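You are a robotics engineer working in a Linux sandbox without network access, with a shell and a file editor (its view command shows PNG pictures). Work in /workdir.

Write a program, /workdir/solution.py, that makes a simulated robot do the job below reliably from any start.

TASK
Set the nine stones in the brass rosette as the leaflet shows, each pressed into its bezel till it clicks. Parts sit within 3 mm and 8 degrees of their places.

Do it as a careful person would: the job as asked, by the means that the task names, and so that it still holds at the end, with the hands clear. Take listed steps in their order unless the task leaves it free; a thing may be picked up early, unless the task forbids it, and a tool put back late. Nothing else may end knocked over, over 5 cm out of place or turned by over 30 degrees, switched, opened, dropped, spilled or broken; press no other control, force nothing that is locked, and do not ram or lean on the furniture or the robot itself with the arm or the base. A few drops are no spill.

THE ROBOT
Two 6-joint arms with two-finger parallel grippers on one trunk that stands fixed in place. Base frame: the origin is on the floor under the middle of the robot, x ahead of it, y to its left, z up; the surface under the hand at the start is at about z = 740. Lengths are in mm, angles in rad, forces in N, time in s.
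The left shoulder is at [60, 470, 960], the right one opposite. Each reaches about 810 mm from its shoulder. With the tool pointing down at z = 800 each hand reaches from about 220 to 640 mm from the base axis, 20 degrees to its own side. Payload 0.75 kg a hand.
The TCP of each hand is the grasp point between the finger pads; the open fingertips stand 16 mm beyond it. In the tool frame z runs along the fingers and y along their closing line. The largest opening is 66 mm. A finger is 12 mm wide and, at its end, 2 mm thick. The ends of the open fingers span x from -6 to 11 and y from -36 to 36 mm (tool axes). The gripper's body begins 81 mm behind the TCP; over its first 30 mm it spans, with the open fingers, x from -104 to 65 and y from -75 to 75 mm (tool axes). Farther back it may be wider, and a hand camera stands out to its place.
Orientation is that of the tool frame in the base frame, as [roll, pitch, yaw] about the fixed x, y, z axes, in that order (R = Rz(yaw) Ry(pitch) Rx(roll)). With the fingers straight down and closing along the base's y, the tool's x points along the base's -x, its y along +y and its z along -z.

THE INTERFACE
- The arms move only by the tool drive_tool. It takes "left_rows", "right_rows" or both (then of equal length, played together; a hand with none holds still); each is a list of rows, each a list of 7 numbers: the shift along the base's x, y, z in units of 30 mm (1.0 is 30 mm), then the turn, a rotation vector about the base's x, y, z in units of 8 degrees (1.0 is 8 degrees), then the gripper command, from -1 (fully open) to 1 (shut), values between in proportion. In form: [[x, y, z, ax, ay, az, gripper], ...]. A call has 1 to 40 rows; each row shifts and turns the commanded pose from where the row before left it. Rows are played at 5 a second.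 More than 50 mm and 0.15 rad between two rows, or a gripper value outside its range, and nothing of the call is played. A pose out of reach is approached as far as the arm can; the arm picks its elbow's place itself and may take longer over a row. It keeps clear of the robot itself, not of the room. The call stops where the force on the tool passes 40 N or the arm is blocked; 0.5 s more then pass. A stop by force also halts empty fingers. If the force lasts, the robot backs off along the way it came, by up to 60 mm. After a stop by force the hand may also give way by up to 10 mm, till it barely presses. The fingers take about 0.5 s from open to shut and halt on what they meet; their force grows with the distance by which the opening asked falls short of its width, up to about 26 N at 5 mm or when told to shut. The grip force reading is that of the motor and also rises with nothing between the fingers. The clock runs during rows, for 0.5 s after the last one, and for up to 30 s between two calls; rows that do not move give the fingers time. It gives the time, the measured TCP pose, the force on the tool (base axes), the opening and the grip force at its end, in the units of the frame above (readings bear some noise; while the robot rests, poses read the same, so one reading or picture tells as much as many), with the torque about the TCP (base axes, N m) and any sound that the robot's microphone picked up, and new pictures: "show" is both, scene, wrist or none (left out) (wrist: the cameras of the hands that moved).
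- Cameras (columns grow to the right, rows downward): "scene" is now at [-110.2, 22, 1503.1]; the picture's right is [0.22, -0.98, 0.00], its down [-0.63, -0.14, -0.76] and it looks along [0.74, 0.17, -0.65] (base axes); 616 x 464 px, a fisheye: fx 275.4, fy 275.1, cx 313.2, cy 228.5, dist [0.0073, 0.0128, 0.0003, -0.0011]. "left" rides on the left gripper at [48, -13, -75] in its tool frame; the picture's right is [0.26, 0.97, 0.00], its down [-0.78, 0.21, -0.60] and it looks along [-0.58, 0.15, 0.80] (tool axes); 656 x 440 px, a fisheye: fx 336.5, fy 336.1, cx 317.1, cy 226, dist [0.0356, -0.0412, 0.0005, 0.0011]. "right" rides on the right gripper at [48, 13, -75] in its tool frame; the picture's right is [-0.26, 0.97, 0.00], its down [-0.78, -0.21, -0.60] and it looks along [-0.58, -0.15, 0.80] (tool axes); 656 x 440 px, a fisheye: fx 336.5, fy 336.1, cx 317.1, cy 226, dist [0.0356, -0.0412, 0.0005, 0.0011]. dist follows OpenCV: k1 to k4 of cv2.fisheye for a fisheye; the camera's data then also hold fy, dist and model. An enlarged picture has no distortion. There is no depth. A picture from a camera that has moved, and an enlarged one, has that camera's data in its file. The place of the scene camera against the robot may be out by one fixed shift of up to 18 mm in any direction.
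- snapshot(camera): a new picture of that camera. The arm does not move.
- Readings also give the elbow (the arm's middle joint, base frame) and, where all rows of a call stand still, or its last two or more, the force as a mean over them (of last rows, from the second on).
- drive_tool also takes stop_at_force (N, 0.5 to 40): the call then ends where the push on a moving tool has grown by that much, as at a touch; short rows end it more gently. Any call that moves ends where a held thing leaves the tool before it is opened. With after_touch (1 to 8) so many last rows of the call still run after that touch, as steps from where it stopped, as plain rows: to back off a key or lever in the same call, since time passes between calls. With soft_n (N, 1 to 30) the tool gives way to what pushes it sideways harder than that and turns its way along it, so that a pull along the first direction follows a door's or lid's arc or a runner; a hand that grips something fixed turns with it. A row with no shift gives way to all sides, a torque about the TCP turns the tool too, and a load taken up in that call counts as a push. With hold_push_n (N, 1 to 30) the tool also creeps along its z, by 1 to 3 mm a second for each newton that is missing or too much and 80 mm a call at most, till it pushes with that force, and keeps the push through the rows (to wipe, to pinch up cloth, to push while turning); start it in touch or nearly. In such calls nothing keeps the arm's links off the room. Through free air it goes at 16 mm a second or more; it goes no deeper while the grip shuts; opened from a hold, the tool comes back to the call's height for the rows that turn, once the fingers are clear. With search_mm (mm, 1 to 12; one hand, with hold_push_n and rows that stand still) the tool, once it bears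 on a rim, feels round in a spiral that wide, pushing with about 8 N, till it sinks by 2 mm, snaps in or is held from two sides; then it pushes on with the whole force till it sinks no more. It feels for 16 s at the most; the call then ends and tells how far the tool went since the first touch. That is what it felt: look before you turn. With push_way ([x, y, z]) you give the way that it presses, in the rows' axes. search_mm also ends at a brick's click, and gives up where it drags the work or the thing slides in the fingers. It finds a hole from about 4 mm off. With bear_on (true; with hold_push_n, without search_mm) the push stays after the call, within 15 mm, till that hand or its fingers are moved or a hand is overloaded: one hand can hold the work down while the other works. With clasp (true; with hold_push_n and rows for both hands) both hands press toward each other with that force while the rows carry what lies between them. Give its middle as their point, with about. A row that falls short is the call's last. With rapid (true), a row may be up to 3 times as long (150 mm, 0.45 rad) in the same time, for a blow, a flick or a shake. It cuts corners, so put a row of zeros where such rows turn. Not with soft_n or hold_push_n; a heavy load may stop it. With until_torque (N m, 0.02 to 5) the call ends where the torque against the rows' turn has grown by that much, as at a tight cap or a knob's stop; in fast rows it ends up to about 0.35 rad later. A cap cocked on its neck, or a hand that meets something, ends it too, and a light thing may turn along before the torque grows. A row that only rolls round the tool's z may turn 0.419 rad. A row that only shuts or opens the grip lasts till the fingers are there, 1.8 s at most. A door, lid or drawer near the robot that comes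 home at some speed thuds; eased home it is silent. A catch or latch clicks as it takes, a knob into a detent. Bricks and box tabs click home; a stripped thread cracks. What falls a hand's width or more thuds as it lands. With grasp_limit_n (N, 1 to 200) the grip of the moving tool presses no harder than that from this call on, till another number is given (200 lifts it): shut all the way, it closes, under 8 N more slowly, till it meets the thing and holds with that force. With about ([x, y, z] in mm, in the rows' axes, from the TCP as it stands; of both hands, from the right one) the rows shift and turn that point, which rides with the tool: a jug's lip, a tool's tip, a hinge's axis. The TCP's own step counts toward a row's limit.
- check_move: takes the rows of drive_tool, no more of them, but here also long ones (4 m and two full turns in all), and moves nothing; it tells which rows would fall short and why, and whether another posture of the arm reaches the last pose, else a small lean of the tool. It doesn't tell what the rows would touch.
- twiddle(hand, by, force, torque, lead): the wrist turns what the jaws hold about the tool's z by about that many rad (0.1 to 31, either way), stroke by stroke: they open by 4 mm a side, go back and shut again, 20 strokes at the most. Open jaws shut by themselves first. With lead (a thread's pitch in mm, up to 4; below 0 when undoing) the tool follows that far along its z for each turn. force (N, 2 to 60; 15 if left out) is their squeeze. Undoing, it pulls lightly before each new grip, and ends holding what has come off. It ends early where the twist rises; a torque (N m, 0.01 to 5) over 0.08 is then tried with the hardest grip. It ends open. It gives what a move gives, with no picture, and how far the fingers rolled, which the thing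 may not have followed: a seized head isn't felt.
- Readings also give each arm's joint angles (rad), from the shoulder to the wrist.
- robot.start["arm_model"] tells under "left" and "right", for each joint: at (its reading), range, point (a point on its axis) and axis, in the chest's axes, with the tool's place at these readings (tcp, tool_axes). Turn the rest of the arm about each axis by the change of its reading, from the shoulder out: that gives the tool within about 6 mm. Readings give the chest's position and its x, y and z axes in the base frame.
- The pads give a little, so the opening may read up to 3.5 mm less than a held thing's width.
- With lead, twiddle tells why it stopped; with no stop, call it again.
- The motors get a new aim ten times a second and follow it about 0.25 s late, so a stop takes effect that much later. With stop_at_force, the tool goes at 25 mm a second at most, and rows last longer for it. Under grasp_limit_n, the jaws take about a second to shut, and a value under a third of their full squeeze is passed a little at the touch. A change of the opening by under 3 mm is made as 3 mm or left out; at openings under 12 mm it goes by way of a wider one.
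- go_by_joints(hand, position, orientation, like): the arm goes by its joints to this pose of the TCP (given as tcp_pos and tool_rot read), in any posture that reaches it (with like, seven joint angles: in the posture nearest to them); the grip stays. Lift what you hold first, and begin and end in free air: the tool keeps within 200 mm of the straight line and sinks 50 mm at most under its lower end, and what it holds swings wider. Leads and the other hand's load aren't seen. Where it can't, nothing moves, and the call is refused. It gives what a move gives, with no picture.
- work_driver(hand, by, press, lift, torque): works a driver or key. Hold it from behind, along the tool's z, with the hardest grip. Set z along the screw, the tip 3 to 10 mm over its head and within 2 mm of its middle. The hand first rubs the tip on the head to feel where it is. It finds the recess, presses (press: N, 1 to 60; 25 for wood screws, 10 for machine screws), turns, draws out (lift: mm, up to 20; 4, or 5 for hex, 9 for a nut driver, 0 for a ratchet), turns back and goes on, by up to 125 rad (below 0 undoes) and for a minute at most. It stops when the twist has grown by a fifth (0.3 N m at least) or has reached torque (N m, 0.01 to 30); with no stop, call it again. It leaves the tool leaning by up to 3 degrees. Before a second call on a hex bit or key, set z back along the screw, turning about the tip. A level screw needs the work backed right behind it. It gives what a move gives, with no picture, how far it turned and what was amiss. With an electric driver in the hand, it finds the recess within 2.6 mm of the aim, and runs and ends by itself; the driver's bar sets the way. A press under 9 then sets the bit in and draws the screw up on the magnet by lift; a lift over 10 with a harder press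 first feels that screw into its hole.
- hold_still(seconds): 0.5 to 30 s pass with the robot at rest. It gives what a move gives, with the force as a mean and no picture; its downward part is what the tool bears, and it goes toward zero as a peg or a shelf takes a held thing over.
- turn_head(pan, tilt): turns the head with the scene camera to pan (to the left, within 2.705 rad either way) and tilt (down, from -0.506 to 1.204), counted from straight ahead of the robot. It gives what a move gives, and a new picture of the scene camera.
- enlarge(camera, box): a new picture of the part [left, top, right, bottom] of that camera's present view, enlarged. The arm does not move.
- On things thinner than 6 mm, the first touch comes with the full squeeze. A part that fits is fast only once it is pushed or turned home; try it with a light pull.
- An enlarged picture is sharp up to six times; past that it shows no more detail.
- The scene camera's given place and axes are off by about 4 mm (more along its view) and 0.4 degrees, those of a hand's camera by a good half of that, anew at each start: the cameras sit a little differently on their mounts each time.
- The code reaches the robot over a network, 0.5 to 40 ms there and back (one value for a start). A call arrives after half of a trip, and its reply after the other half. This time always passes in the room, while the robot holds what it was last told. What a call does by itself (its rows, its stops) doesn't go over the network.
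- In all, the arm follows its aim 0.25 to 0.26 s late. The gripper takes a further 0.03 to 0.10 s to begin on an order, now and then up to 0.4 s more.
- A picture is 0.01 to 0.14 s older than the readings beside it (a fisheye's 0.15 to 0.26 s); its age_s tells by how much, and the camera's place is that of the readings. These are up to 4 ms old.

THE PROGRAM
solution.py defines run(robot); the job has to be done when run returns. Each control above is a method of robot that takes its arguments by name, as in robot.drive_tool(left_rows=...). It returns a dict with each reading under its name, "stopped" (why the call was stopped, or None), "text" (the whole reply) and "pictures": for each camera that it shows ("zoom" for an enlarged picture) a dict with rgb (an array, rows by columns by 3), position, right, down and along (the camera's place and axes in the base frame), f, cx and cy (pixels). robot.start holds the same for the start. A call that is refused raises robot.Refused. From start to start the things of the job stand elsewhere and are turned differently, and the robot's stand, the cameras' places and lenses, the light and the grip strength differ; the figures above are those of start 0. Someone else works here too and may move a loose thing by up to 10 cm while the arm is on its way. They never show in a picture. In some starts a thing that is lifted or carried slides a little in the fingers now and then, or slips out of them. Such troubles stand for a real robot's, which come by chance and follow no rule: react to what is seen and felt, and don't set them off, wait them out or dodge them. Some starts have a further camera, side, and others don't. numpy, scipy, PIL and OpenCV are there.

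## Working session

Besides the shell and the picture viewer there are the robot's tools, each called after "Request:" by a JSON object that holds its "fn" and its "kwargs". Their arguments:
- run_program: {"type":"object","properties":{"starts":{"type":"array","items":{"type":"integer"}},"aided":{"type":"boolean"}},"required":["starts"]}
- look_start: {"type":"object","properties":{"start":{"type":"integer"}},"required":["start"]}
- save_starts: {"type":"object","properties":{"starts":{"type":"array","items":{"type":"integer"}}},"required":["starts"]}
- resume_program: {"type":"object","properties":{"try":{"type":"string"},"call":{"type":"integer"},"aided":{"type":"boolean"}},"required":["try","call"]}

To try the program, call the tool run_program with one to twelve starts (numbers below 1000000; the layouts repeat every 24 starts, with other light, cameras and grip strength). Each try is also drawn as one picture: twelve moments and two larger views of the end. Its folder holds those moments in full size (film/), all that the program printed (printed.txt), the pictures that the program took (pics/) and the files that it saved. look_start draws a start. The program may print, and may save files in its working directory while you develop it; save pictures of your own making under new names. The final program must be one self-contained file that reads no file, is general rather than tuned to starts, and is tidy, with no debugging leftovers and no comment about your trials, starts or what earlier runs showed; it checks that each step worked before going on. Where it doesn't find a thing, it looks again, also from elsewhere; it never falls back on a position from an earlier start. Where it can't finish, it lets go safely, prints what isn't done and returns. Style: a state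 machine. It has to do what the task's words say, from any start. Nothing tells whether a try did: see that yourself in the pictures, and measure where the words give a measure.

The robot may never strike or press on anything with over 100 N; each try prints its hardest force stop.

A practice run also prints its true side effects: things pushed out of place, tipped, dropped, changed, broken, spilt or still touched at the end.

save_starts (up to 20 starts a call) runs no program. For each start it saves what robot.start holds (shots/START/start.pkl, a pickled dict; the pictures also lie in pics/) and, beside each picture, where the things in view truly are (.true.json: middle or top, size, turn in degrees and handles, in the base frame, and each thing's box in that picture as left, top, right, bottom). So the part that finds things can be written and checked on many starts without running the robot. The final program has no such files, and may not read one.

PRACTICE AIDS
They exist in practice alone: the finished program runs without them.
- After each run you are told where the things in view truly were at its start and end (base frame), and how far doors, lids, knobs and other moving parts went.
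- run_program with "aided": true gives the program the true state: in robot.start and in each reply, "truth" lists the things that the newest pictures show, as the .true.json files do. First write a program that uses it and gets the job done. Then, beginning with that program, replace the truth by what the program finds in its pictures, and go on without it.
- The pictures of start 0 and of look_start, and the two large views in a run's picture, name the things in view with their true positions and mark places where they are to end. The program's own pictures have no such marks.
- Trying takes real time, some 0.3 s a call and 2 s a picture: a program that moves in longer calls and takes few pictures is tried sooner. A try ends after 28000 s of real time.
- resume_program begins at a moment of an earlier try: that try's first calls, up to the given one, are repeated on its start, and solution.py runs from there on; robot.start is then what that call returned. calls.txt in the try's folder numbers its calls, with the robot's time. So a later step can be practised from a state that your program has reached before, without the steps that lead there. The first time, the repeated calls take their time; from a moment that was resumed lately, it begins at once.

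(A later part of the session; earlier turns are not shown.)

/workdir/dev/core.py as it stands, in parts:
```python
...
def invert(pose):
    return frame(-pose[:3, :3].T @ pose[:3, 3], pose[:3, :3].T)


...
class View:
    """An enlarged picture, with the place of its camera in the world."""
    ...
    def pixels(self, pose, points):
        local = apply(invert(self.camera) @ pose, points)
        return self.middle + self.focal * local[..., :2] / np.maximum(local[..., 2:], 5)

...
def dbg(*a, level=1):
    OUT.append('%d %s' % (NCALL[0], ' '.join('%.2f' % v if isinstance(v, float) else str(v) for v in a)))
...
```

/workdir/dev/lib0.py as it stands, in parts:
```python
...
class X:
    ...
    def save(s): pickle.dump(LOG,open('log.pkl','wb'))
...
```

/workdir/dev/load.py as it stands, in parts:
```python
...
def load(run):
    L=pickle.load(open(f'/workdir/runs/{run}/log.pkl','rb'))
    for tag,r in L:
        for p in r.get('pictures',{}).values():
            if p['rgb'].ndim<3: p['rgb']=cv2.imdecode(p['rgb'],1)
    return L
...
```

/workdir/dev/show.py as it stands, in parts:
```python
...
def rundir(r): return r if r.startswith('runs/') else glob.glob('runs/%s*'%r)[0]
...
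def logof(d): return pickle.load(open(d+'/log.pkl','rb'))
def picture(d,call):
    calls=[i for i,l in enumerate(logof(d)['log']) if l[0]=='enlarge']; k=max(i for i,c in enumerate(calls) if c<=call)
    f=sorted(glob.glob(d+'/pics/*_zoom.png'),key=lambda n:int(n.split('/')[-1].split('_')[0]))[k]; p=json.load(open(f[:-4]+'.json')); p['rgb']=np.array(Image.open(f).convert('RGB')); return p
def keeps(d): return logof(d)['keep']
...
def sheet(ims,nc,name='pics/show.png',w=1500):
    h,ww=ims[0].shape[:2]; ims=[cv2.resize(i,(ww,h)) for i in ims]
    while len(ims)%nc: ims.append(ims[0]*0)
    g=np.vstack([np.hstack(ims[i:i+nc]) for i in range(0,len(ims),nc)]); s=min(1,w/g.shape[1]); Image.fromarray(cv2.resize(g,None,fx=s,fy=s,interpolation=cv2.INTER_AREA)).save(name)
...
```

Request:
{"fn": "run_program", "kwargs": {"starts": [3,28,29,30,31]}}

```text
start 3: the program ran to its end; ended at 1029 s after 969 calls; force stops 0; side effects: none; picture: runs/016_start3/film.png
truly, at the start (base frame, mm): turquoise drop stone middle [534.0, 259.0, 748.0], turned -17.0 degrees; carnelian square stone middle [418.0, -112.0, 749.0], turned 8.0 degrees; lapis oval stone middle [416.0, -9.0, 749.0], turned -83.0 degrees; jade oblong stone middle [454.0, 207.0, 749.0], turned 7.0 degrees; rose quartz marquise stone middle [602.0, -194.0, 749.0], turned 33.0 degrees; onyx hexagon stone middle [459.0, 155.0, 749.0], turned 8.0 degrees; amethyst trapeze stone middle [491.0, -188.0, 748.0], turned 157.0 degrees; glass eye cabochon middle [361.0, 61.0, 749.0], turned 176.0 degrees; brass rosette middle [570.0, -10.0, 745.0], turned -90.0 degrees
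truly, at the end (base frame, mm): turquoise drop stone middle [629.0, -8.0, 754.0], turned -89.0 degrees; carnelian square stone middle [608.0, -55.0, 754.0], turned 1.0 degrees; lapis oval stone middle [561.0, -75.0, 754.0], turned -89.0 degrees; citrine triangle stone middle [516.0, -55.0, 754.0], turned -89.0 degrees; jade oblong stone middle [494.0, -10.0, 754.0], turned -89.0 degrees; rose quartz marquise stone middle [513.0, 37.0, 754.0], turned 90.0 degrees; onyx hexagon stone middle [559.0, 57.0, 754.0], turned -29.0 degrees; amethyst trapeze stone middle [607.0, 40.0, 754.0], turned -89.0 degrees; glass eye cabochon middle [560.0, -9.0, 754.0], turned 160.0 degrees
Setback: the rosette isn't where it was
Setback: the rose quartz marquise isn't where it was
Setback: the right arm was stopped: stopped in row 8 (right hand): the held thing left the tool; the commanded pose is now the measured one
Setback: the right arm was stopped: stopped in row 6 (right hand): the held thing left the tool; the commanded pose is now the measured one
All nine stones have clicked in.
The rosette lies 1 mm from where it lay at first.

start 28: the program ran to its end; ended at 1001 s after 955 calls; force stops 0; side effects: none; picture: runs/016_start28/film.png
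truly, at the start (base frame, mm): turquoise drop stone middle [326.0, 115.0, 748.0], turned 81.0 degrees; carnelian square stone middle [645.0, -229.0, 749.0], turned 37.0 degrees; lapis oval stone middle [554.0, -242.0, 749.0], turned 164.0 degrees; citrine triangle stone middle [462.0, 329.0, 749.0], turned 70.0 degrees; jade oblong stone middle [561.0, 138.0, 749.0], turned -165.0 degrees; rose quartz marquise stone middle [318.0, -222.0, 749.0], turned -76.0 degrees; onyx hexagon stone middle [505.0, 146.0, 749.0], turned 176.0 degrees; amethyst trapeze stone middle [365.0, -169.0, 748.0], turned -116.0 degrees; glass eye cabochon middle [389.0, 51.0, 749.0], turned -131.0 degrees; brass rosette middle [570.0, -10.0, 745.0], turned -90.0 degrees
truly, at the end (base frame, mm): turquoise drop stone middle [631.0, -6.0, 754.0], turned -89.0 degrees; carnelian square stone middle [610.0, -53.0, 754.0], turned 91.0 degrees; lapis oval stone middle [563.0, -73.0, 754.0], turned -90.0 degrees; citrine triangle stone middle [515.0, -54.0, 754.0], turned 31.0 degrees; jade oblong stone middle [496.0, -8.0, 754.0], turned 90.0 degrees; rose quartz marquise stone middle [515.0, 39.0, 754.0], turned -89.0 degrees; onyx hexagon stone middle [562.0, 59.0, 754.0], turned 151.0 degrees; amethyst trapeze stone middle [610.0, 42.0, 754.0], turned -89.0 degrees; glass eye cabochon middle [562.0, -7.0, 754.0], turned -153.0 degrees
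Setback: the right arm was stopped: stopped in row 5 (right hand): the held thing left the tool; the commanded pose is now the measured one
Setback: the amethyst trapeze doesn't lie as it seemed to
Setback: the amethyst trapeze has slid in the fingers
Setback: the right arm was stopped: stopped in row 6 (right hand): the held thing left the tool; the commanded pose is now the measured one
Setback: the right arm was stopped: stopped in row 5 (right hand): the held thing left the tool; the commanded pose is now the measured one
All nine stones have clicked in.
The rosette lies 4 mm from where it lay at first.

start 29: the program ran to its end; ended at 966 s after 891 calls; force stops 0; side effects: none; picture: runs/016_start29/film.png
truly, at the start (base frame, mm): turquoise drop stone middle [392.0, 311.0, 748.0], turned 118.0 degrees; carnelian square stone middle [555.0, -127.0, 749.0], turned 23.0 degrees; lapis oval stone middle [570.0, -236.0, 749.0], turned 38.0 degrees; citrine triangle stone middle [352.0, 159.0, 749.0], turned 29.0 degrees; jade oblong stone middle [486.0, 327.0, 749.0], turned 149.0 degrees; rose quartz marquise stone middle [321.0, -125.0, 749.0], turned 164.0 degrees; onyx hexagon stone middle [439.0, 188.0, 749.0], turned -72.0 degrees; amethyst trapeze stone middle [629.0, -109.0, 748.0], turned 6.0 degrees; glass eye cabochon middle [340.0, 64.0, 749.0], turned -85.0 degrees; brass rosette middle [520.0, 40.0, 745.0], turned -90.0 degrees
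truly, at the end (base frame, mm): turquoise drop stone middle [576.0, 44.0, 754.0], turned -90.0 degrees; carnelian square stone middle [555.0, -3.0, 754.0], turned 1.0 degrees; lapis oval stone middle [509.0, -23.0, 754.0], turned 91.0 degrees; citrine triangle stone middle [460.0, -4.0, 754.0], turned 31.0 degrees; jade oblong stone middle [442.0, 42.0, 754.0], turned 90.0 degrees; rose quartz marquise stone middle [461.0, 89.0, 754.0], turned -89.0 degrees; onyx hexagon stone middle [507.0, 109.0, 754.0], turned -29.0 degrees; amethyst trapeze stone middle [555.0, 92.0, 754.0], turned -90.0 degrees; glass eye cabochon middle [508.0, 43.0, 754.0], turned -60.0 degrees
Setback: the rosette isn't where it was
Setback: the turquoise drop doesn't lie as it seemed to
Setback: the rosette doesn't follow the hand
Setback: the rosette doesn't follow the hand
Setback: the rosette doesn't follow the hand
Setback: the rosette doesn't follow the hand
All nine stones have clicked in.
The rosette lies 4 mm from where it lay at first.

start 30: the program ran to its end; ended at 1091 s after 1024 calls; force stops 0; side effects: none; picture: runs/016_start30/film.png
truly, at the start (base frame, mm): turquoise drop stone middle [575.0, 224.0, 748.0], turned 142.0 degrees; carnelian square stone middle [231.0, -226.0, 749.0], turned -109.0 degrees; lapis oval stone middle [321.0, -159.0, 749.0], turned -98.0 degrees; citrine triangle stone middle [611.0, 70.0, 749.0], turned 116.0 degrees; jade oblong stone middle [544.0, 108.0, 749.0], turned 114.0 degrees; rose quartz marquise stone middle [596.0, -385.0, 749.0], turned -156.0 degrees; onyx hexagon stone middle [478.0, 94.0, 749.0], turned 43.0 degrees; amethyst trapeze stone middle [389.0, -308.0, 748.0], turned 20.0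 degrees; glass eye cabochon middle [368.0, 176.0, 749.0], turned 132.0 degrees; brass rosette middle [520.0, -110.0, 745.0], turned -90.0 degrees
truly, at the end (base frame, mm): turquoise drop stone middle [578.0, -111.0, 754.0], turned -90.0 degrees; carnelian square stone middle [557.0, -158.0, 754.0], turned -90.0 degrees; lapis oval stone middle [510.0, -177.0, 754.0], turned -90.0 degrees; citrine triangle stone middle [462.0, -157.0, 754.0], turned 30.0 degrees; jade oblong stone middle [444.0, -111.0, 754.0], turned 90.0 degrees; rose quartz marquise stone middle [464.0, -64.0, 754.0], turned -90.0 degrees; onyx hexagon stone middle [510.0, -45.0, 754.0], turned 30.0 degrees; amethyst trapeze stone middle [558.0, -63.0, 754.0], turned -90.0 degrees; glass eye cabochon middle [510.0, -111.0, 754.0], turned 88.0 degrees
Setback: the jade oblong isn't where it was
Setback: the rosette isn't where it was
Setback: the rosette isn't where it was
Setback: the rosette isn't where it was
Setback: the rosette isn't where it was
Setback: the rosette isn't where it was
Setback: the right arm was stopped: stopped in row 8 (right hand): the held thing left the tool; the commanded pose is now the measured one
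Setback: the right arm was stopped: stopped in row 7 (right hand): the held thing left the tool; the commanded pose is now the measured one
All nine stones have clicked in.
The rosette lies 1 mm from where it lay at first.

start 31: the program ran to its end; ended at 639 s after 597 calls; force stops 0; side effects: none; picture: runs/016_start31/film.png
truly, at the start (base frame, mm): turquoise drop stone middle [350.0, 355.0, 748.0], turned -2.0 degrees; carnelian square stone middle [605.0, -103.0, 749.0], turned 1.0 degrees; lapis oval stone middle [491.0, -229.0, 749.0], turned -159.0 degrees; citrine triangle stone middle [469.0, 274.0, 749.0], turned -45.0 degrees; jade oblong stone middle [347.0, 14.0, 749.0], turned 13.0 degrees; rose quartz marquise stone middle [456.0, 169.0, 749.0], turned 68.0 degrees; onyx hexagon stone middle [619.0, 183.0, 749.0], turned 97.0 degrees; amethyst trapeze stone middle [668.0, 76.0, 748.0], turned 78.0 degrees; glass eye cabochon middle [602.0, 238.0, 749.0], turned -89.0 degrees; brass rosette middle [520.0, 40.0, 745.0], turned -90.0 degrees
truly, at the end (base frame, mm): turquoise drop stone middle [482.0, 131.0, 754.0], turned -90.0 degrees; carnelian square stone middle [461.0, 84.0, 754.0], turned 0.0 degrees; lapis oval stone middle [414.0, 64.0, 754.0], turned -90.0 degrees; citrine triangle stone middle [469.0, 274.0, 749.0], turned -45.0 degrees; jade oblong stone middle [348.0, 130.0, 754.0], turned -90.0 degrees; rose quartz marquise stone middle [367.0, 177.0, 754.0], turned 91.0 degrees; onyx hexagon stone middle [414.0, 196.0, 754.0], turned 90.0 degrees; amethyst trapeze stone middle [668.0, 76.0, 748.0], turned 78.0 degrees; glass eye cabochon middle [414.0, 130.0, 754.0], turned 48.0 degrees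; brass rosette middle [424.0, 130.0, 745.0], turned -90.0 degrees
Setback: neither hand can take the amethyst trapeze
Setback: neither hand can take the amethyst trapeze
Setback: neither hand can take the amethyst trapeze
Setback: neither hand can take the amethyst trapeze
Setback: neither hand can take the amethyst trapeze
Setback: neither hand can take the amethyst trapeze
Setback: neither hand can take the amethyst trapeze
Setback: neither hand can take the amethyst trapeze
Setback: neither hand can take the amethyst trapeze
Setback: neither hand can take the amethyst trapeze
Setback: neither hand can take the amethyst trapeze
Setback: neither hand can take the amethyst trapeze
Setback: neither hand can take the amethyst trapeze
Setback: neither hand can take the amethyst trapeze
Setback: neither hand can take the amethyst trapeze
Not set: amethyst trapeze, citrine triangle.
The rosette lies 132 mm from where it lay at first.
```

```bash
cd /workdir; cat > dev/sb.py <<'E'
import sys,re,glob
n=int(sys.argv[1])
for pat in sys.argv[2:]:
  for d in sorted(glob.glob('runs/%s*'%pat)):
    L=[l.rstrip()[:150] for l in open(d+'/dbg.txt') if 'creep' not in l and 'TEXT' not in l and 'learn' not in l]; last=None
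    print('#####',d)
    for i,l in enumerate(L):
        if 'SETBACK' in l:
            key=l.split(' ',1)
            if key==last: continue
            last=key
            for x in L[max(0,i-n):i+1]: print(x[:110])
            print()
E
python3 dev/sb.py 4 016; grep -E "^[0-9]+ (slide|slid|scene rosette|gripped 4)" runs/016_start{28,29}/dbg.txt | cut -d: -f2 | cut -c1-100
```

```text
##### runs/016_start28
71 slid [-1.05  0.26 -0.37] [7.55 7.56 0.02] 43.20
72 slid [-0.11  0.36 -0.15] [6.34 6.09 0.04] 43.20
73 slid [-0.79 -0.14 -0.21] [6.34 6.41 0.26] 43.20
74 slid [ 0.1   0.03 -0.26] [5.94 6.08 0.1 ] 43.20
75 SETBACK the right arm was stopped: stopped in row 5 (right hand): the held thing left the tool; the command

677 == DECIDE carnelian square
677 == PICK amethyst trapeze
677 take right risk 0.04 width 20.16 q [ 0.98  0.5   1.98 -0.    0.66  0.06]
679   stone 0.85 270 [  -1.9    -1.75    0.55   -0.09    0.04 -109.74]
679 SETBACK the amethyst trapeze doesn't lie as it seemed to

697   first 0.74 [ 0.43  0.35  0.01 -0.02  0.    0.31]
699   held 0.74 [-0.03 -0.02  0.   -0.02  0.    0.1 ] 26.20
699 == INSERT amethyst trapeze
701   held 0.77 [ 0.9   0.46 -0.01  0.01 -0.01  1.24] 25.90
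701 SETBACK the amethyst trapeze has slid in the fingers

876 gripped 43.20 [-1.44 -1.91  5.95]
877 slid [ 1.8   1.81 -0.17] [-6.49 -6.99  6.19] 43.20
878 slid [ 0.04  1.21 -0.14] [-7.28 -7.37  7.92] 43.20
879 slid [ 0.79  0.54 -0.02] [-7.05 -8.    7.36] 43.20
880 SETBACK the right arm was stopped: stopped in row 6 (right hand): the held thing left the tool; the comman

901 at grip [-1.14 -0.36 -0.57] [0.3 1.2 4.2]
902 gripped 43.20 [-0.09 -1.03  7.19]
903 slid [5.16 3.17 0.47] [-8.28 -8.21  9.95] 43.20
904 slid [2.29 0.99 0.33] [-9.56 -9.   10.87] 43.20
905 SETBACK the right arm was stopped: stopped in row 5 (right hand): the held thing left the tool; the comman

##### runs/016_start29
98   held 0.95 [-0.01  0.01 -0.04  0.01  0.02  0.96] 35.70
98   rosette 0.68 390 [ 0.8   0.28 -0.    0.05 -0.06  0.13]
106   held 0.96 [ 0.01  0.   -0.01  0.    0.01  0.59] 35.70
106   rosette 0.35 177 [-1.12  0.12 -0.04 -0.    0.04 -0.02]
106 SETBACK the rosette isn't where it was

240 == DECIDE jade oblong
240 == PICK turquoise drop
240 take left risk 0.04 width 21.81 q [ 0.45  0.47  2.02 -0.02  0.66 -2.32]
242   stone 0.95 179 [ 0.94  1.21  0.24 -0.04  0.01 20.07]
242 SETBACK the turquoise drop doesn't lie as it seemed to

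794 at grip [ 1.02 -0.73  0.15] [0.3 1.  1.2]
795 gripped 43.20 [-0.68  0.33  2.33]
796 slid [ -7.73 -13.99  -0.03] [-4.83  8.48  7.03] 43.20
797 slid [-9.74 -9.51 -0.15] [-1.51  9.17  4.39] 43.20
797 SETBACK the rosette doesn't follow the hand

815 at grip [ 0.27  0.41 -0.05] [ 1.  -1.2  2.9]
816 gripped 43.20 [ 0.21 -0.56  8.72]
817 slid [ -5.39 -13.28   0.31] [-6.78  7.85  5.73] 43.20
818 slid [-10.67 -12.08   0.22] [-2.87  8.6   5.47] 43.20
818 SETBACK the rosette doesn't follow the hand

835 at grip [ 0.08 -0.28 -0.35] [ 1.7 -0.8  1.8]
836 gripped 43.20 [ 0.49 -0.59  2.  ]
837 slid [ -9.69 -14.85   0.02] [-6.    9.78  3.66] 43.20
838 slid [-13.27 -12.75   0.13] [-2.95 10.64  4.89] 43.20
838 SETBACK the rosette doesn't follow the hand

857 gripped 43.20 [-3.06  2.22  8.49]
858 slid [ -6.3  -12.44  -0.09] [-8.84 10.26  8.25] 43.20
859 slid [-7.07 -9.57  0.03] [-7.42 11.56  7.89] 43.20
860 slid [-7.44 -2.61 -0.13] [0.05 5.52 5.9 ] 43.20
860 SETBACK the rosette doesn't follow the hand

##### runs/016_start3
503   held 0.76 [ 0.17  0.    0.01 -0.   -0.    0.72] 18.70
503   rosette 0.81 351 [-0.25 -0.91  0.05  0.02 -0.01  0.01]
510   held 0.69 [ 0.01  0.05  0.02 -0.   -0.   -0.75] 18.70
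510   rosette 0.36 130 [ 0.17 -0.06 -0.03  0.   -0.01 -0.07]
510 SETBACK the rosette isn't where it was

611 == DECIDE rose quartz marquise
611 == PICK rose quartz marquise
611 take right risk 0.04 width 18.00 q [0.45 0.9  1.14 0.   1.07 0.06]
613   stone 0.00 0 [0. 0. 0. 0. 0. 0.]
613 SETBACK the rose quartz marquise isn't where it was

881   rosette 0.91 171 [ 0.25 -0.5   0.13 -0.05  0.08 -0.02]
890 at grip [ 0.34  0.38 -0.29] [0.5 0.  1.9]
891 gripped 43.10 [-0.44 -0.68  5.15]
892 slid [ 8.56 -3.93  0.26] [-8.19 -6.08  6.59] 43.10
893 SETBACK the right arm was stopped: stopped in row 8 (right hand): the held thing left the tool; the comman

913 slid [ 4.11 -1.57 -0.07] [-6.73 -5.81  6.17] 43.10
914 slid [ 5.49 -5.24  0.14] [-8.82 -5.91  7.36] 43.10
915 slid [ 6.82 -6.31  0.18] [-9.85 -4.79  7.52] 43.10
916 slid [-0.08 -0.73  0.22] [-8.98 -5.37  5.37] 43.10
917 SETBACK the right arm was stopped: stopped in row 6 (right hand): the held thing left the tool; the comman

##### runs/016_start30
151 == SHIFT jade oblong
151 shift left 8.00 [360. -15.]
151 take left risk 0.03 width 16.00 q [ 0.61  1.09  0.76  0.1   1.17 -0.59]
153   stone 0.00 0 [0. 0. 0. 0. 0. 0.]
153 SETBACK the jade oblong isn't where it was

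444   held 0.92 [-0.   -0.01 -0.   -0.    0.   -0.17] 18.60
444   rosette 0.71 292 [-0.36 -0.11  0.15  0.08 -0.    0.12]
451   held 0.92 [-0.   0.   0.  -0.   0.  -0.1] 18.60
451   rosette 0.37 131 [-0.1  -0.6  -0.03 -0.    0.    0.07]
451 SETBACK the rosette isn't where it was

673   held 0.75 [ 0.02 -0.05  0.01  0.01  0.07  0.01] 18.90
673   rosette 0.53 116 [ 0.19 -0.27  0.02  0.01  0.04 -0.18]
681   held 0.74 [ 0.05  0.06  0.01  0.01  0.02 -0.55] 18.90
681   rosette 0.36 68 [-0.45  0.55 -0.01  0.    0.01  0.06]
681 SETBACK the rosette isn't where it was

715   held 0.75 [ 0.02 -0.05  0.   -0.    0.06  0.28] 18.90
715   rosette 0.55 116 [-0.16 -0.03  0.03  0.02  0.04 -0.24]
722   held 0.73 [ 0.02  0.05  0.01  0.01  0.03 -0.4 ] 18.90
722   rosette 0.39 72 [-0.22 -0.2  -0.   -0.    0.01 -0.02]
722 SETBACK the rosette isn't where it was

756   held 0.74 [ 0.05 -0.01  0.02 -0.02  0.05  0.14] 18.90
756   rosette 0.55 110 [ 0.06 -0.1   0.05  0.02  0.03 -0.19]
762   held 0.74 [ 0.03  0.02  0.02 -0.01  0.04 -0.09] 18.90
762   rosette 0.32 58 [-1.77 -0.67 -0.   -0.    0.   -0.16]
762 SETBACK the rosette isn't where it was

796   held 0.73 [ 0.   -0.05  0.01 -0.01  0.05  0.23] 18.90
796   rosette 0.55 109 [-0.09  0.02  0.02  0.    0.03 -0.21]
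803   held 0.75 [ 0.04  0.05  0.01 -0.    0.   -0.5 ] 18.90
803   rosette 0.33 59 [-0.42 -0.45 -0.    0.    0.01  0.02]
803 SETBACK the rosette isn't where it was

964   rosette 0.82 219 [ 0.11 -0.66 -0.21  0.05  0.05 -0.17]
973 at grip [ 0.12  0.5  -0.25] [ 0.7 -0.1  1.7]
974 gripped 43.10 [0.86 0.94 2.36]
975 slid [5.8  5.07 0.59] [-9.63 -7.28  9.68] 43.10
976 SETBACK the right arm was stopped: stopped in row 8 (right hand): the held thing left the tool; the comman

984   rosette 0.83 228 [ 0.7   0.2  -0.1   0.13 -0.04  0.11]
994 at grip [-0.66  0.3   0.06] [0.5 0.4 3.1]
995 gripped 43.10 [-0.29 -0.91  5.74]
996 slid [3.72 2.65 0.36] [-10.19  -8.26   4.69] 43.10
997 SETBACK the right arm was stopped: stopped in row 7 (right hand): the held thing left the tool; the comman

##### runs/016_start31
579 == SURVEY carnelian square
583 scene rosette 0.98 [418.85 135.2  740.02   0.    -0.     0.2 ]
583 == DECIDE carnelian square
583 == SHIFT amethyst trapeze
583 SETBACK neither hand can take the amethyst trapeze

583 == RECOVER amethyst trapeze
583 == SURVEY amethyst trapeze
584 == DECIDE amethyst trapeze
584 == SHIFT amethyst trapeze
584 SETBACK neither hand can take the amethyst trapeze

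584 == RECOVER amethyst trapeze
584 == SURVEY amethyst trapeze
585 == DECIDE amethyst trapeze
585 == SHIFT amethyst trapeze
585 SETBACK neither hand can take the amethyst trapeze

585 == RECOVER amethyst trapeze
585 == SURVEY amethyst trapeze
586 == DECIDE amethyst trapeze
586 == SHIFT amethyst trapeze
586 SETBACK neither hand can take the amethyst trapeze

586 == RECOVER amethyst trapeze
586 == SURVEY amethyst trapeze
587 == DECIDE amethyst trapeze
587 == SHIFT amethyst trapeze
587 SETBACK neither hand can take the amethyst trapeze

587 == RECOVER amethyst trapeze
587 == SURVEY amethyst trapeze
588 == DECIDE amethyst trapeze
588 == SHIFT amethyst trapeze
588 SETBACK neither hand can take the amethyst trapeze

588 == RECOVER amethyst trapeze
588 == SURVEY amethyst trapeze
589 == DECIDE amethyst trapeze
589 == SHIFT amethyst trapeze
589 SETBACK neither hand can take the amethyst trapeze

589 == RECOVER amethyst trapeze
589 == SURVEY amethyst trapeze
590 == DECIDE amethyst trapeze
590 == SHIFT amethyst trapeze
590 SETBACK neither hand can take the amethyst trapeze

590 == RECOVER amethyst trapeze
590 == SURVEY amethyst trapeze
591 == DECIDE amethyst trapeze
591 == SHIFT amethyst trapeze
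591 SETBACK neither hand can take the amethyst trapeze

591 == RECOVER amethyst trapeze
591 == SURVEY amethyst trapeze
592 == DECIDE amethyst trapeze
592 == SHIFT amethyst trapeze
592 SETBACK neither hand can take the amethyst trapeze

592 == RECOVER amethyst trapeze
592 == SURVEY amethyst trapeze
593 == DECIDE amethyst trapeze
593 == SHIFT amethyst trapeze
593 SETBACK neither hand can take the amethyst trapeze

593 == RECOVER amethyst trapeze
593 == SURVEY amethyst trapeze
594 == DECIDE amethyst trapeze
594 == SHIFT amethyst trapeze
594 SETBACK neither hand can take the amethyst trapeze

594 == RECOVER amethyst trapeze
594 == SURVEY amethyst trapeze
595 == DECIDE amethyst trapeze
595 == SHIFT amethyst trapeze
595 SETBACK neither hand can take the amethyst trapeze

595 == RECOVER amethyst trapeze
595 == SURVEY amethyst trapeze
596 == DECIDE amethyst trapeze
596 == SHIFT amethyst trapeze
596 SETBACK neither hand can take the amethyst trapeze

596 == RECOVER amethyst trapeze
596 == SURVEY amethyst trapeze
597 == DECIDE amethyst trapeze
597 == SHIFT amethyst trapeze
597 SETBACK neither hand can take the amethyst trapeze

5 scene rosette 0.97 [571.61 -18.52 747.29  -0.02  -0.18  -0.42]
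55 slide right lean 25.00 [571.61 -18.52] [ 435. -150.]
69 gripped 43.20 [2.99 3.32 2.71]
70 slid [-0.8  -0.1  -0.29] [8.71 8.55 0.01] 43.20
71 slid [-1.05  0.26 -0.37] [7.55 7.56 0.02] 43.20
72 slid [-0.11  0.36 -0.15] [6.34 6.09 0.04] 43.20
73 slid [-0.79 -0.14 -0.21] [6.34 6.41 0.26] 43.20
74 slid [ 0.1   0.03 -0.26] [5.94 6.08 0.1 ] 43.20
81 scene rosette 0.98 [ 455.73 -131.21  740.12   -0.     -0.      0.62]
81 slide right lean 0.00 [ 455.73 -131.21] [ 435. -150.]
94 gripped 43.20 [ 0.27 -0.44  8.44]
95 slid [-1.98 -2.05 -0.36] [ 7.11  6.3  -2.29] 43.20
96 slid [-0.76 -1.34 -0.26] [ 6.07  5.26 -2.84] 43.20
97 slid [ 1.55  0.58 -0.29] [ 6.71  5.92 -2.53] 43.20
103 scene rosette 0.98 [ 432.64 -151.6   740.11   -0.     -0.      0.45]
862 slide right lean 25.00 [ 432.64 -151.6 ] [571.61 -18.52]
876 gripped 43.20 [-1.44 -1.91  5.95]
877 slid [ 1.8   1.81 -0.17] [-6.49 -6.99  6.19] 43.20
878 slid [ 0.04  1.21 -0.14] [-7.28 -7.37  7.92] 43.20
879 slid [ 0.79  0.54 -0.02] [-7.05 -8.    7.36] 43.20
886 scene rosette 0.98 [506.89 -75.9  740.07  -0.    -0.     0.72]
886 slide right lean 30.00 [506.89 -75.9 ] [571.61 -18.52]
902 gripped 43.20 [-0.09 -1.03  7.19]
903 slid [5.16 3.17 0.47] [-8.28 -8.21  9.95] 43.20
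904 slid [2.29 0.99 0.33] [-9.56 -9.   10.87] 43.20
911 scene rosette 0.98 [547.91 -37.8  740.04   0.    -0.     1.38]
911 slide right lean 30.00 [547.91 -37.8 ] [571.61 -18.52]
923 gripped 43.20 [1.13 0.98 4.95]
924 slid [ 2.91  1.1  -0.04] [-9.53 -9.25  5.72] 43.20
925 slid [ 0.54 -0.51  0.06] [-9.85 -8.87  5.11] 43.20
931 scene rosette 0.97 [567.63 -19.88 740.07   0.    -0.     0.24]
931 slide right lean 30.00 [567.63 -19.88] [571.61 -18.52]
946 gripped 43.20 [-1.5  -1.06  9.13]
947 slid [ 3.46  0.48 -0.26] [-9.76 -8.75  5.58] 43.20
948 slid [ 2.45 -0.53 -0.25] [-10.24  -9.16   5.2 ] 43.20
949 slid [ 0.25 -2.39 -0.26] [-8.08 -6.6   5.41] 43.20
955 scene rosette 0.98 [574.07 -15.33 740.03  -0.    -0.     0.24]
5 scene rosette 0.98 [501.31  31.03 755.45   0.05  -0.03   0.13]
55 slide left lean 14.00 [501.31  31.03] [465. 195.]
68 gripped 43.20 [ 1.4  -1.51  5.89]
69 slid [ 7.91  9.42 -0.28] [ 6.23 -9.38 -0.07] 43.20
70 slid [ 4.46  5.48 -0.49] [ 2.08 -7.23  0.3 ] 43.20
71 slid [ 0.12 -0.07 -0.17] [ 1.91 -6.73 -0.34] 43.20
72 slid [-2.1  -1.69 -0.17] [ 1.74 -5.91 -0.2 ] 43.20
73 slid [-2.21  0.44 -0.39] [ 2.45 -6.09 -0.21] 43.20
74 slid [-1.76 -1.67 -0.15] [ 3.26 -5.72 -1.37] 43.20
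80 scene rosette 0.98 [472.17 195.75 739.92  -0.     0.    -1.55]
457 scene rosette 0.97 [470.98 196.38 739.93  -0.     0.    -1.88]
783 slide left lean 14.00 [470.98 196.38] [501.31  31.03]
795 gripped 43.20 [-0.68  0.33  2.33]
796 slid [ -7.73 -13.99  -0.03] [-4.83  8.48  7.03] 43.20
797 slid [-9.74 -9.51 -0.15] [-1.51  9.17  4.39] 43.20
803 scene rosette 0.97 [481.43 138.1  739.98   0.    -0.     0.8 ]
803 slide left lean 14.00 [481.43 138.1 ] [501.31  31.03]
816 gripped 43.20 [ 0.21 -0.56  8.72]
817 slid [ -5.39 -13.28   0.31] [-6.78  7.85  5.73] 43.20
818 slid [-10.67 -12.08   0.22] [-2.87  8.6   5.47] 43.20
824 scene rosette 0.97 [497.53  96.24 739.97  -0.    -0.     1.45]
824 slide left lean 14.00 [497.53  96.24] [501.31  31.03]
836 gripped 43.20 [ 0.49 -0.59  2.  ]
837 slid [ -9.69 -14.85   0.02] [-6.    9.78  3.66] 43.20
838 slid [-13.27 -12.75   0.13] [-2.95 10.64  4.89] 43.20
844 scene rosette 0.98 [506.42  41.02 740.01  -0.    -0.     1.92]
844 slide left lean 14.00 [506.42  41.02] [501.31  31.03]
857 gripped 43.20 [-3.06  2.22  8.49]
858 slid [ -6.3  -12.44  -0.09] [-8.84 10.26  8.25] 43.20
859 slid [-7.07 -9.57  0.03] [-7.42 11.56  7.89] 43.20
860 slid [-7.44 -2.61 -0.13] [0.05 5.52 5.9 ] 43.20
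866 scene rosette 0.97 [506.13  30.22 740.04  -0.    -0.     1.57]
866 slide left lean 14.00 [506.13  30.22] [501.31  31.03]
880 gripped 43.20 [ 1.68 -1.3   5.25]
881 slid [-5.18 -0.56 -0.12] [10.01 -8.2   2.38] 43.20
882 slid [-3.17 -2.04 -0.12] [ 8.7  -7.17  2.57] 43.20
883 slid [-2.98 -2.2  -0.09] [ 8.97 -6.32  2.64] 43.20
884 slid [-1.73 -3.3   0.02] [10.17 -7.28  3.06] 43.20
885 slid [-1.2  -3.67  0.15] [-0.66  3.84  9.94] 43.20
891 scene rosette 0.97 [499.07  34.17 740.04   0.    -0.     0.7 ]
```

```bash
cd /workdir; python3 - <<'E'
import pickle, json, numpy as np
s=pickle.load(open('shots/0/start.pkl','rb'))
for j in s['arm_model']['left']['joints'] if 'joints' in s['arm_model']['left'] else []: print(j)
if 'joints' not in s['arm_model']['left']: print(s['arm_model']['left'])
import glob
for k in range(12):
    T={}
    for f in glob.glob(f'shots/{k}/pics/*.true.json'):
        for t in json.load(open(f))['things']: T[t['name']]=t
    P=np.array([t['centre'][:2] for n,t in T.items() if 'stone' in n or 'eye' in n])
    d=np.minimum(np.hypot(P[:,0]-60,P[:,1]-470),np.hypot(P[:,0]-60,P[:,1]+470))
    r=[t['centre'][:2] for n,t in T.items() if 'rosette' in n][0]
    print(k,r,len(P),np.sort(d)[-3:].round(),P[d.argmax()], 'x',P[:,0].min(),P[:,0].max(),'dy',(P[:,1]-r[1]).min(),(P[:,1]-r[1]).max(), 'near', np.abs(P[:,1]-r[1])[P[:,0]>600].min(initial=999))
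for d,c in (('016_start28',75),('016_start28',880),('016_start28',905),('016_start3',893),('016_start30',976)):
    L=pickle.load(open(f'runs/{d}/log.pkl','rb'))['log']; print(d,[ (L[i][2]['right_width'],np.round(L[i][2]['right_tcp_pos'])) for i in (c-1,c)])
E
python3 dev/show.py 016_start30 451 673 681 762; cp pics/show.png pics/a.png; python3 dev/show.py 016_start29 98 106; cp pics/show.png pics/b.png;  python3 dev/show.py 016_start3 503 510; python3 - <<'E'
from PIL import Image
a,b,c=[Image.open('/workdir/pics/%s.png'%n) for n in ('a','b','show')]
w=750; ims=[a.resize((w*2//1*2//3+0, w*4//3))]
o=Image.new('RGB',(1800,900)); o.paste(a.resize((900,900)),(0,0)); o.paste(b.resize((900,450)),(900,0)); o.paste(c.resize((900,450)),(900,450)); o.save('/workdir/pics/show.png')
E
```

```text
{'at': [0.73985, 0.2536, 0.00017, 1.47236, 0.00192, 1.43239, 0.73548], 'range': [[-3.05433, 3.05433], [-1.81514, 1.22173], [0.0, 0.0], [0.03491, 3.10669], [-3.05433, 3.05433], [-1.8326, 2.19911], [-3.05433, 3.05433]], 'point': [[60.0, 470.0, -48.0], [60.0, 470.0, 0.0], [60.0, 470.0, 0.0], [158.2, 380.4, 275.5], [304.1, 247.2, 244.5], [377.1, 180.6, 229.1], [375.7, 181.6, 124.3]], 'axis': [[0.0, 0.0, -1.0], [0.6741, 0.7386, 0.0], [0.0, 0.0, 0.0], [0.6741, 0.7386, 0.0], [-0.7297, 0.666, 0.1546], [0.6739, 0.7388, -0.0019], [0.0137, -0.01, 0.9999]], 'slides': [False, False, False, False, False, False, False], 'tcp': [374.4, 182.6, 29.4], 'tool_axes': [[-0.9999, 0.0032, 0.0129], [0.0033, 0.9999, 0.0099], [-0.0129, 0.01, -0.9999]]}
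0 [520.0, 40.0] 9 [524. 634. 655.] [ 642. -170.] x 335.0 642.0 dy -301.0 314.0 near 163.0
1 [520.0, 40.0] 9 [599. 635. 692.] [675. 152.] x 334.0 675.0 dy -230.0 279.0 near 112.0
2 [520.0, -60.0] 9 [619. 655. 665.] [ 667. -198.] x 314.0 667.0 dy -276.0 271.0 near 138.0
3 [570.0, -10.0] 8 [519. 582. 608.] [ 602. -194.] x 361.0 602.0 dy -184.0 269.0 near 184.0
4 [570.0, -10.0] 9 [550. 601. 633.] [ 645. -229.] x 318.0 645.0 dy -232.0 339.0 near 219.0
5 [520.0, 40.0] 9 [561. 602. 674.] [ 629. -109.] x 321.0 629.0 dy -276.0 287.0 near 149.0
6 [520.0, -110.0] 8 [562. 571. 604.] [544. 108.] x 231.0 596.0 dy -275.0 334.0 near 999.0
7 [520.0, 40.0] 9 [628. 657. 724.] [668.  76.] x 347.0 668.0 dy -269.0 315.0 near 36.0
8 [520.0, -110.0] 9 [558. 562. 649.] [588.  92.] x 330.0 616.0 dy -317.0 240.0 near 317.0
9 [520.0, -60.0] 9 [546. 560. 678.] [675. 184.] x 252.0 675.0 dy -227.0 323.0 near 244.0
10 [520.0, 40.0] 9 [588. 642. 687.] [676. 166.] x 330.0 676.0 dy -229.0 266.0 near 126.0
11 [520.0, 40.0] 9 [571. 572. 574.] [586. 240.] x 291.0 586.0 dy -259.0 305.0 near 999.0
016_start28 [(43.2, array([ 443., -120.,  763.])), (0.0, array([ 419., -139.,  763.]))]
016_start28 [(43.2, array([489., -76., 763.])), (0.0, array([518., -52., 766.]))]
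016_start28 [(43.2, array([536., -29., 763.])), (0.0, array([560., -10., 763.]))]
016_start3 [(43.1, array([405., -81., 767.])), (0.0, array([439., -57., 772.]))]
016_start30 [(43.1, array([ 465., -146.,  761.])), (0.0, array([ 495., -124.,  762.]))]
```

View /workdir/pics/show.png

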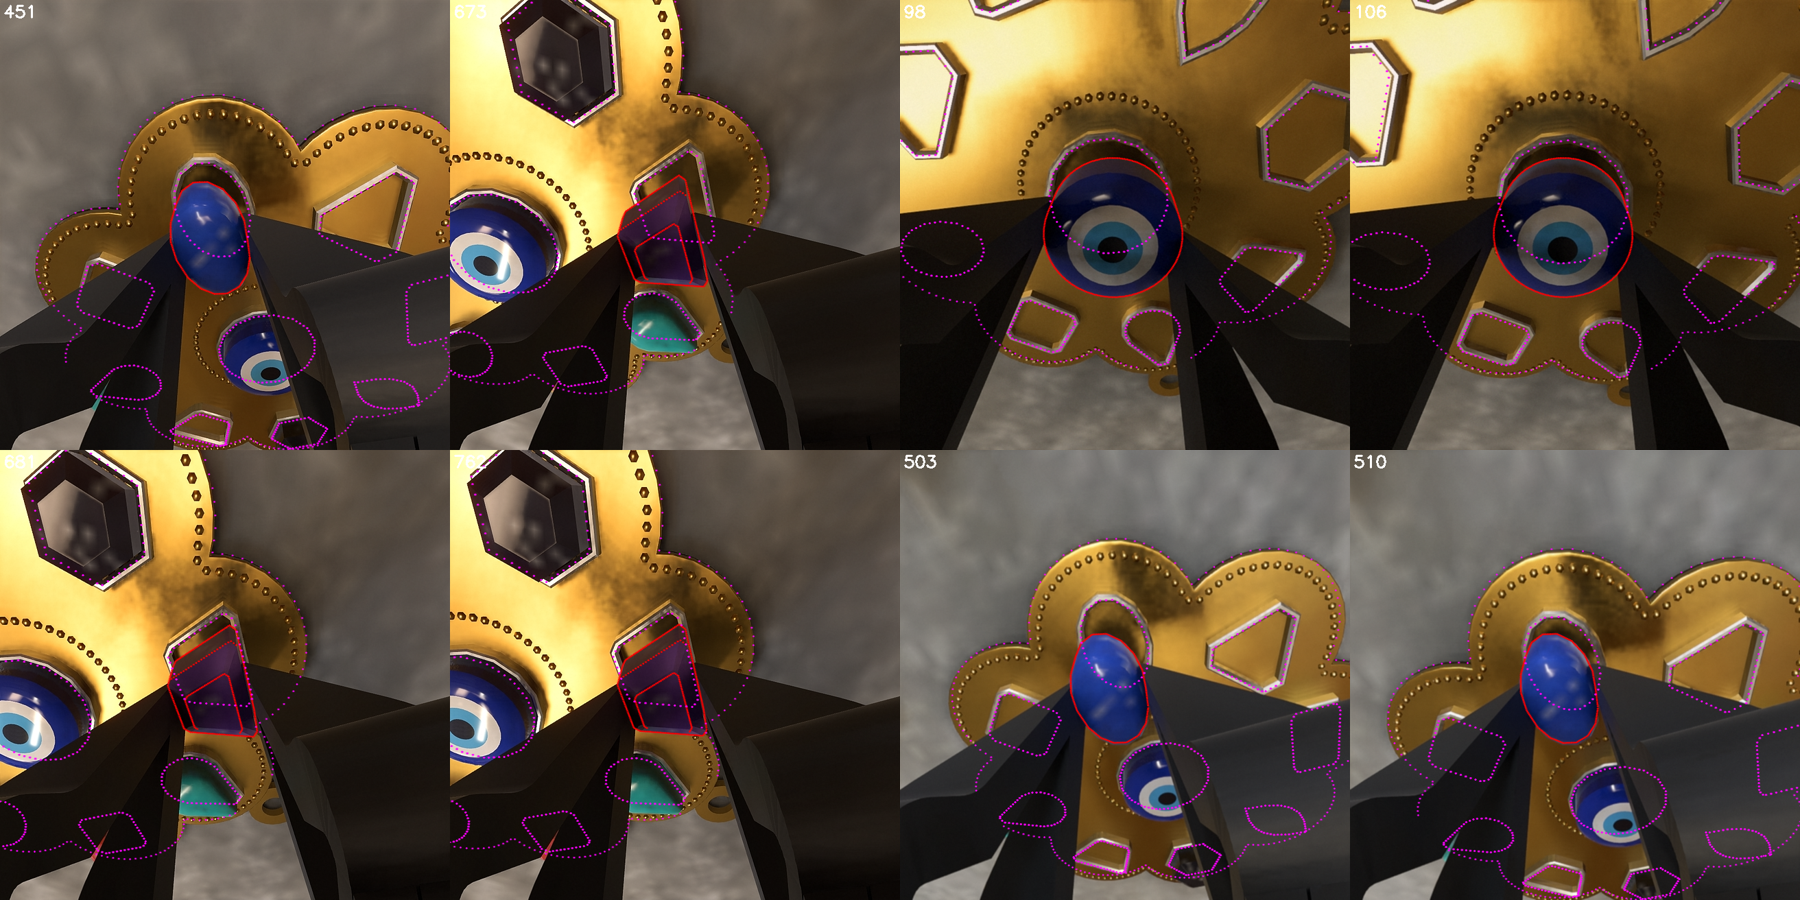

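```bash
cd /workdir; cat > dev/t13.py <<'E'
from show import *
def hand_of(d,k):
    # hand pose from a neighbouring record with both camera and hand
    for j in keeps(d):
        if 'hand' in j and j['kind']=='first' and j['call']<=k['call']: eye=invert(j['hand'])@j['camera']
    return k['camera']@invert(eye)
def gripper(opening, side):
    return np.array([[x, side*(opening/2+y), z] for z,xs,ys in ((0,(-5,5),(0,1.6)),(60,(-16.4,26),(2,38))) for x in xs for y in ys])
ims=[]
for r,c in (('016_start30',451),('016_start30',762),('016_start29',106),('016_start3',510),('015_start2',777),('015_start1',269)):
    d=rundir(r); k=[k for k in keeps(d) if k['call']==c and k['kind']=='rosette'][0]; p=picture(d,c); v=View(p,k['camera']); h=hand_of(d,k)
    L=logof(d)['log']; side=L[c][1]['camera']; w=L[c-1][2][side+'_width']
    im=(255*(p['rgb']/255.)**.6).astype('u1').copy()
    for s in (-1,1):
        cv2.polylines(im,[cv2.convexHull(np.int32(v.pixels(h,gripper(w,s))))],True,(0,255,0),1)
    ims.append(im)
sheet(ims,3)
E
cd dev; sed -i 's#sys.path.insert(0,.dev.)#sys.path.insert(0,"/workdir/dev")#' show.py; cd ..; python3 dev/t13.py
```

```text
(no output)
```

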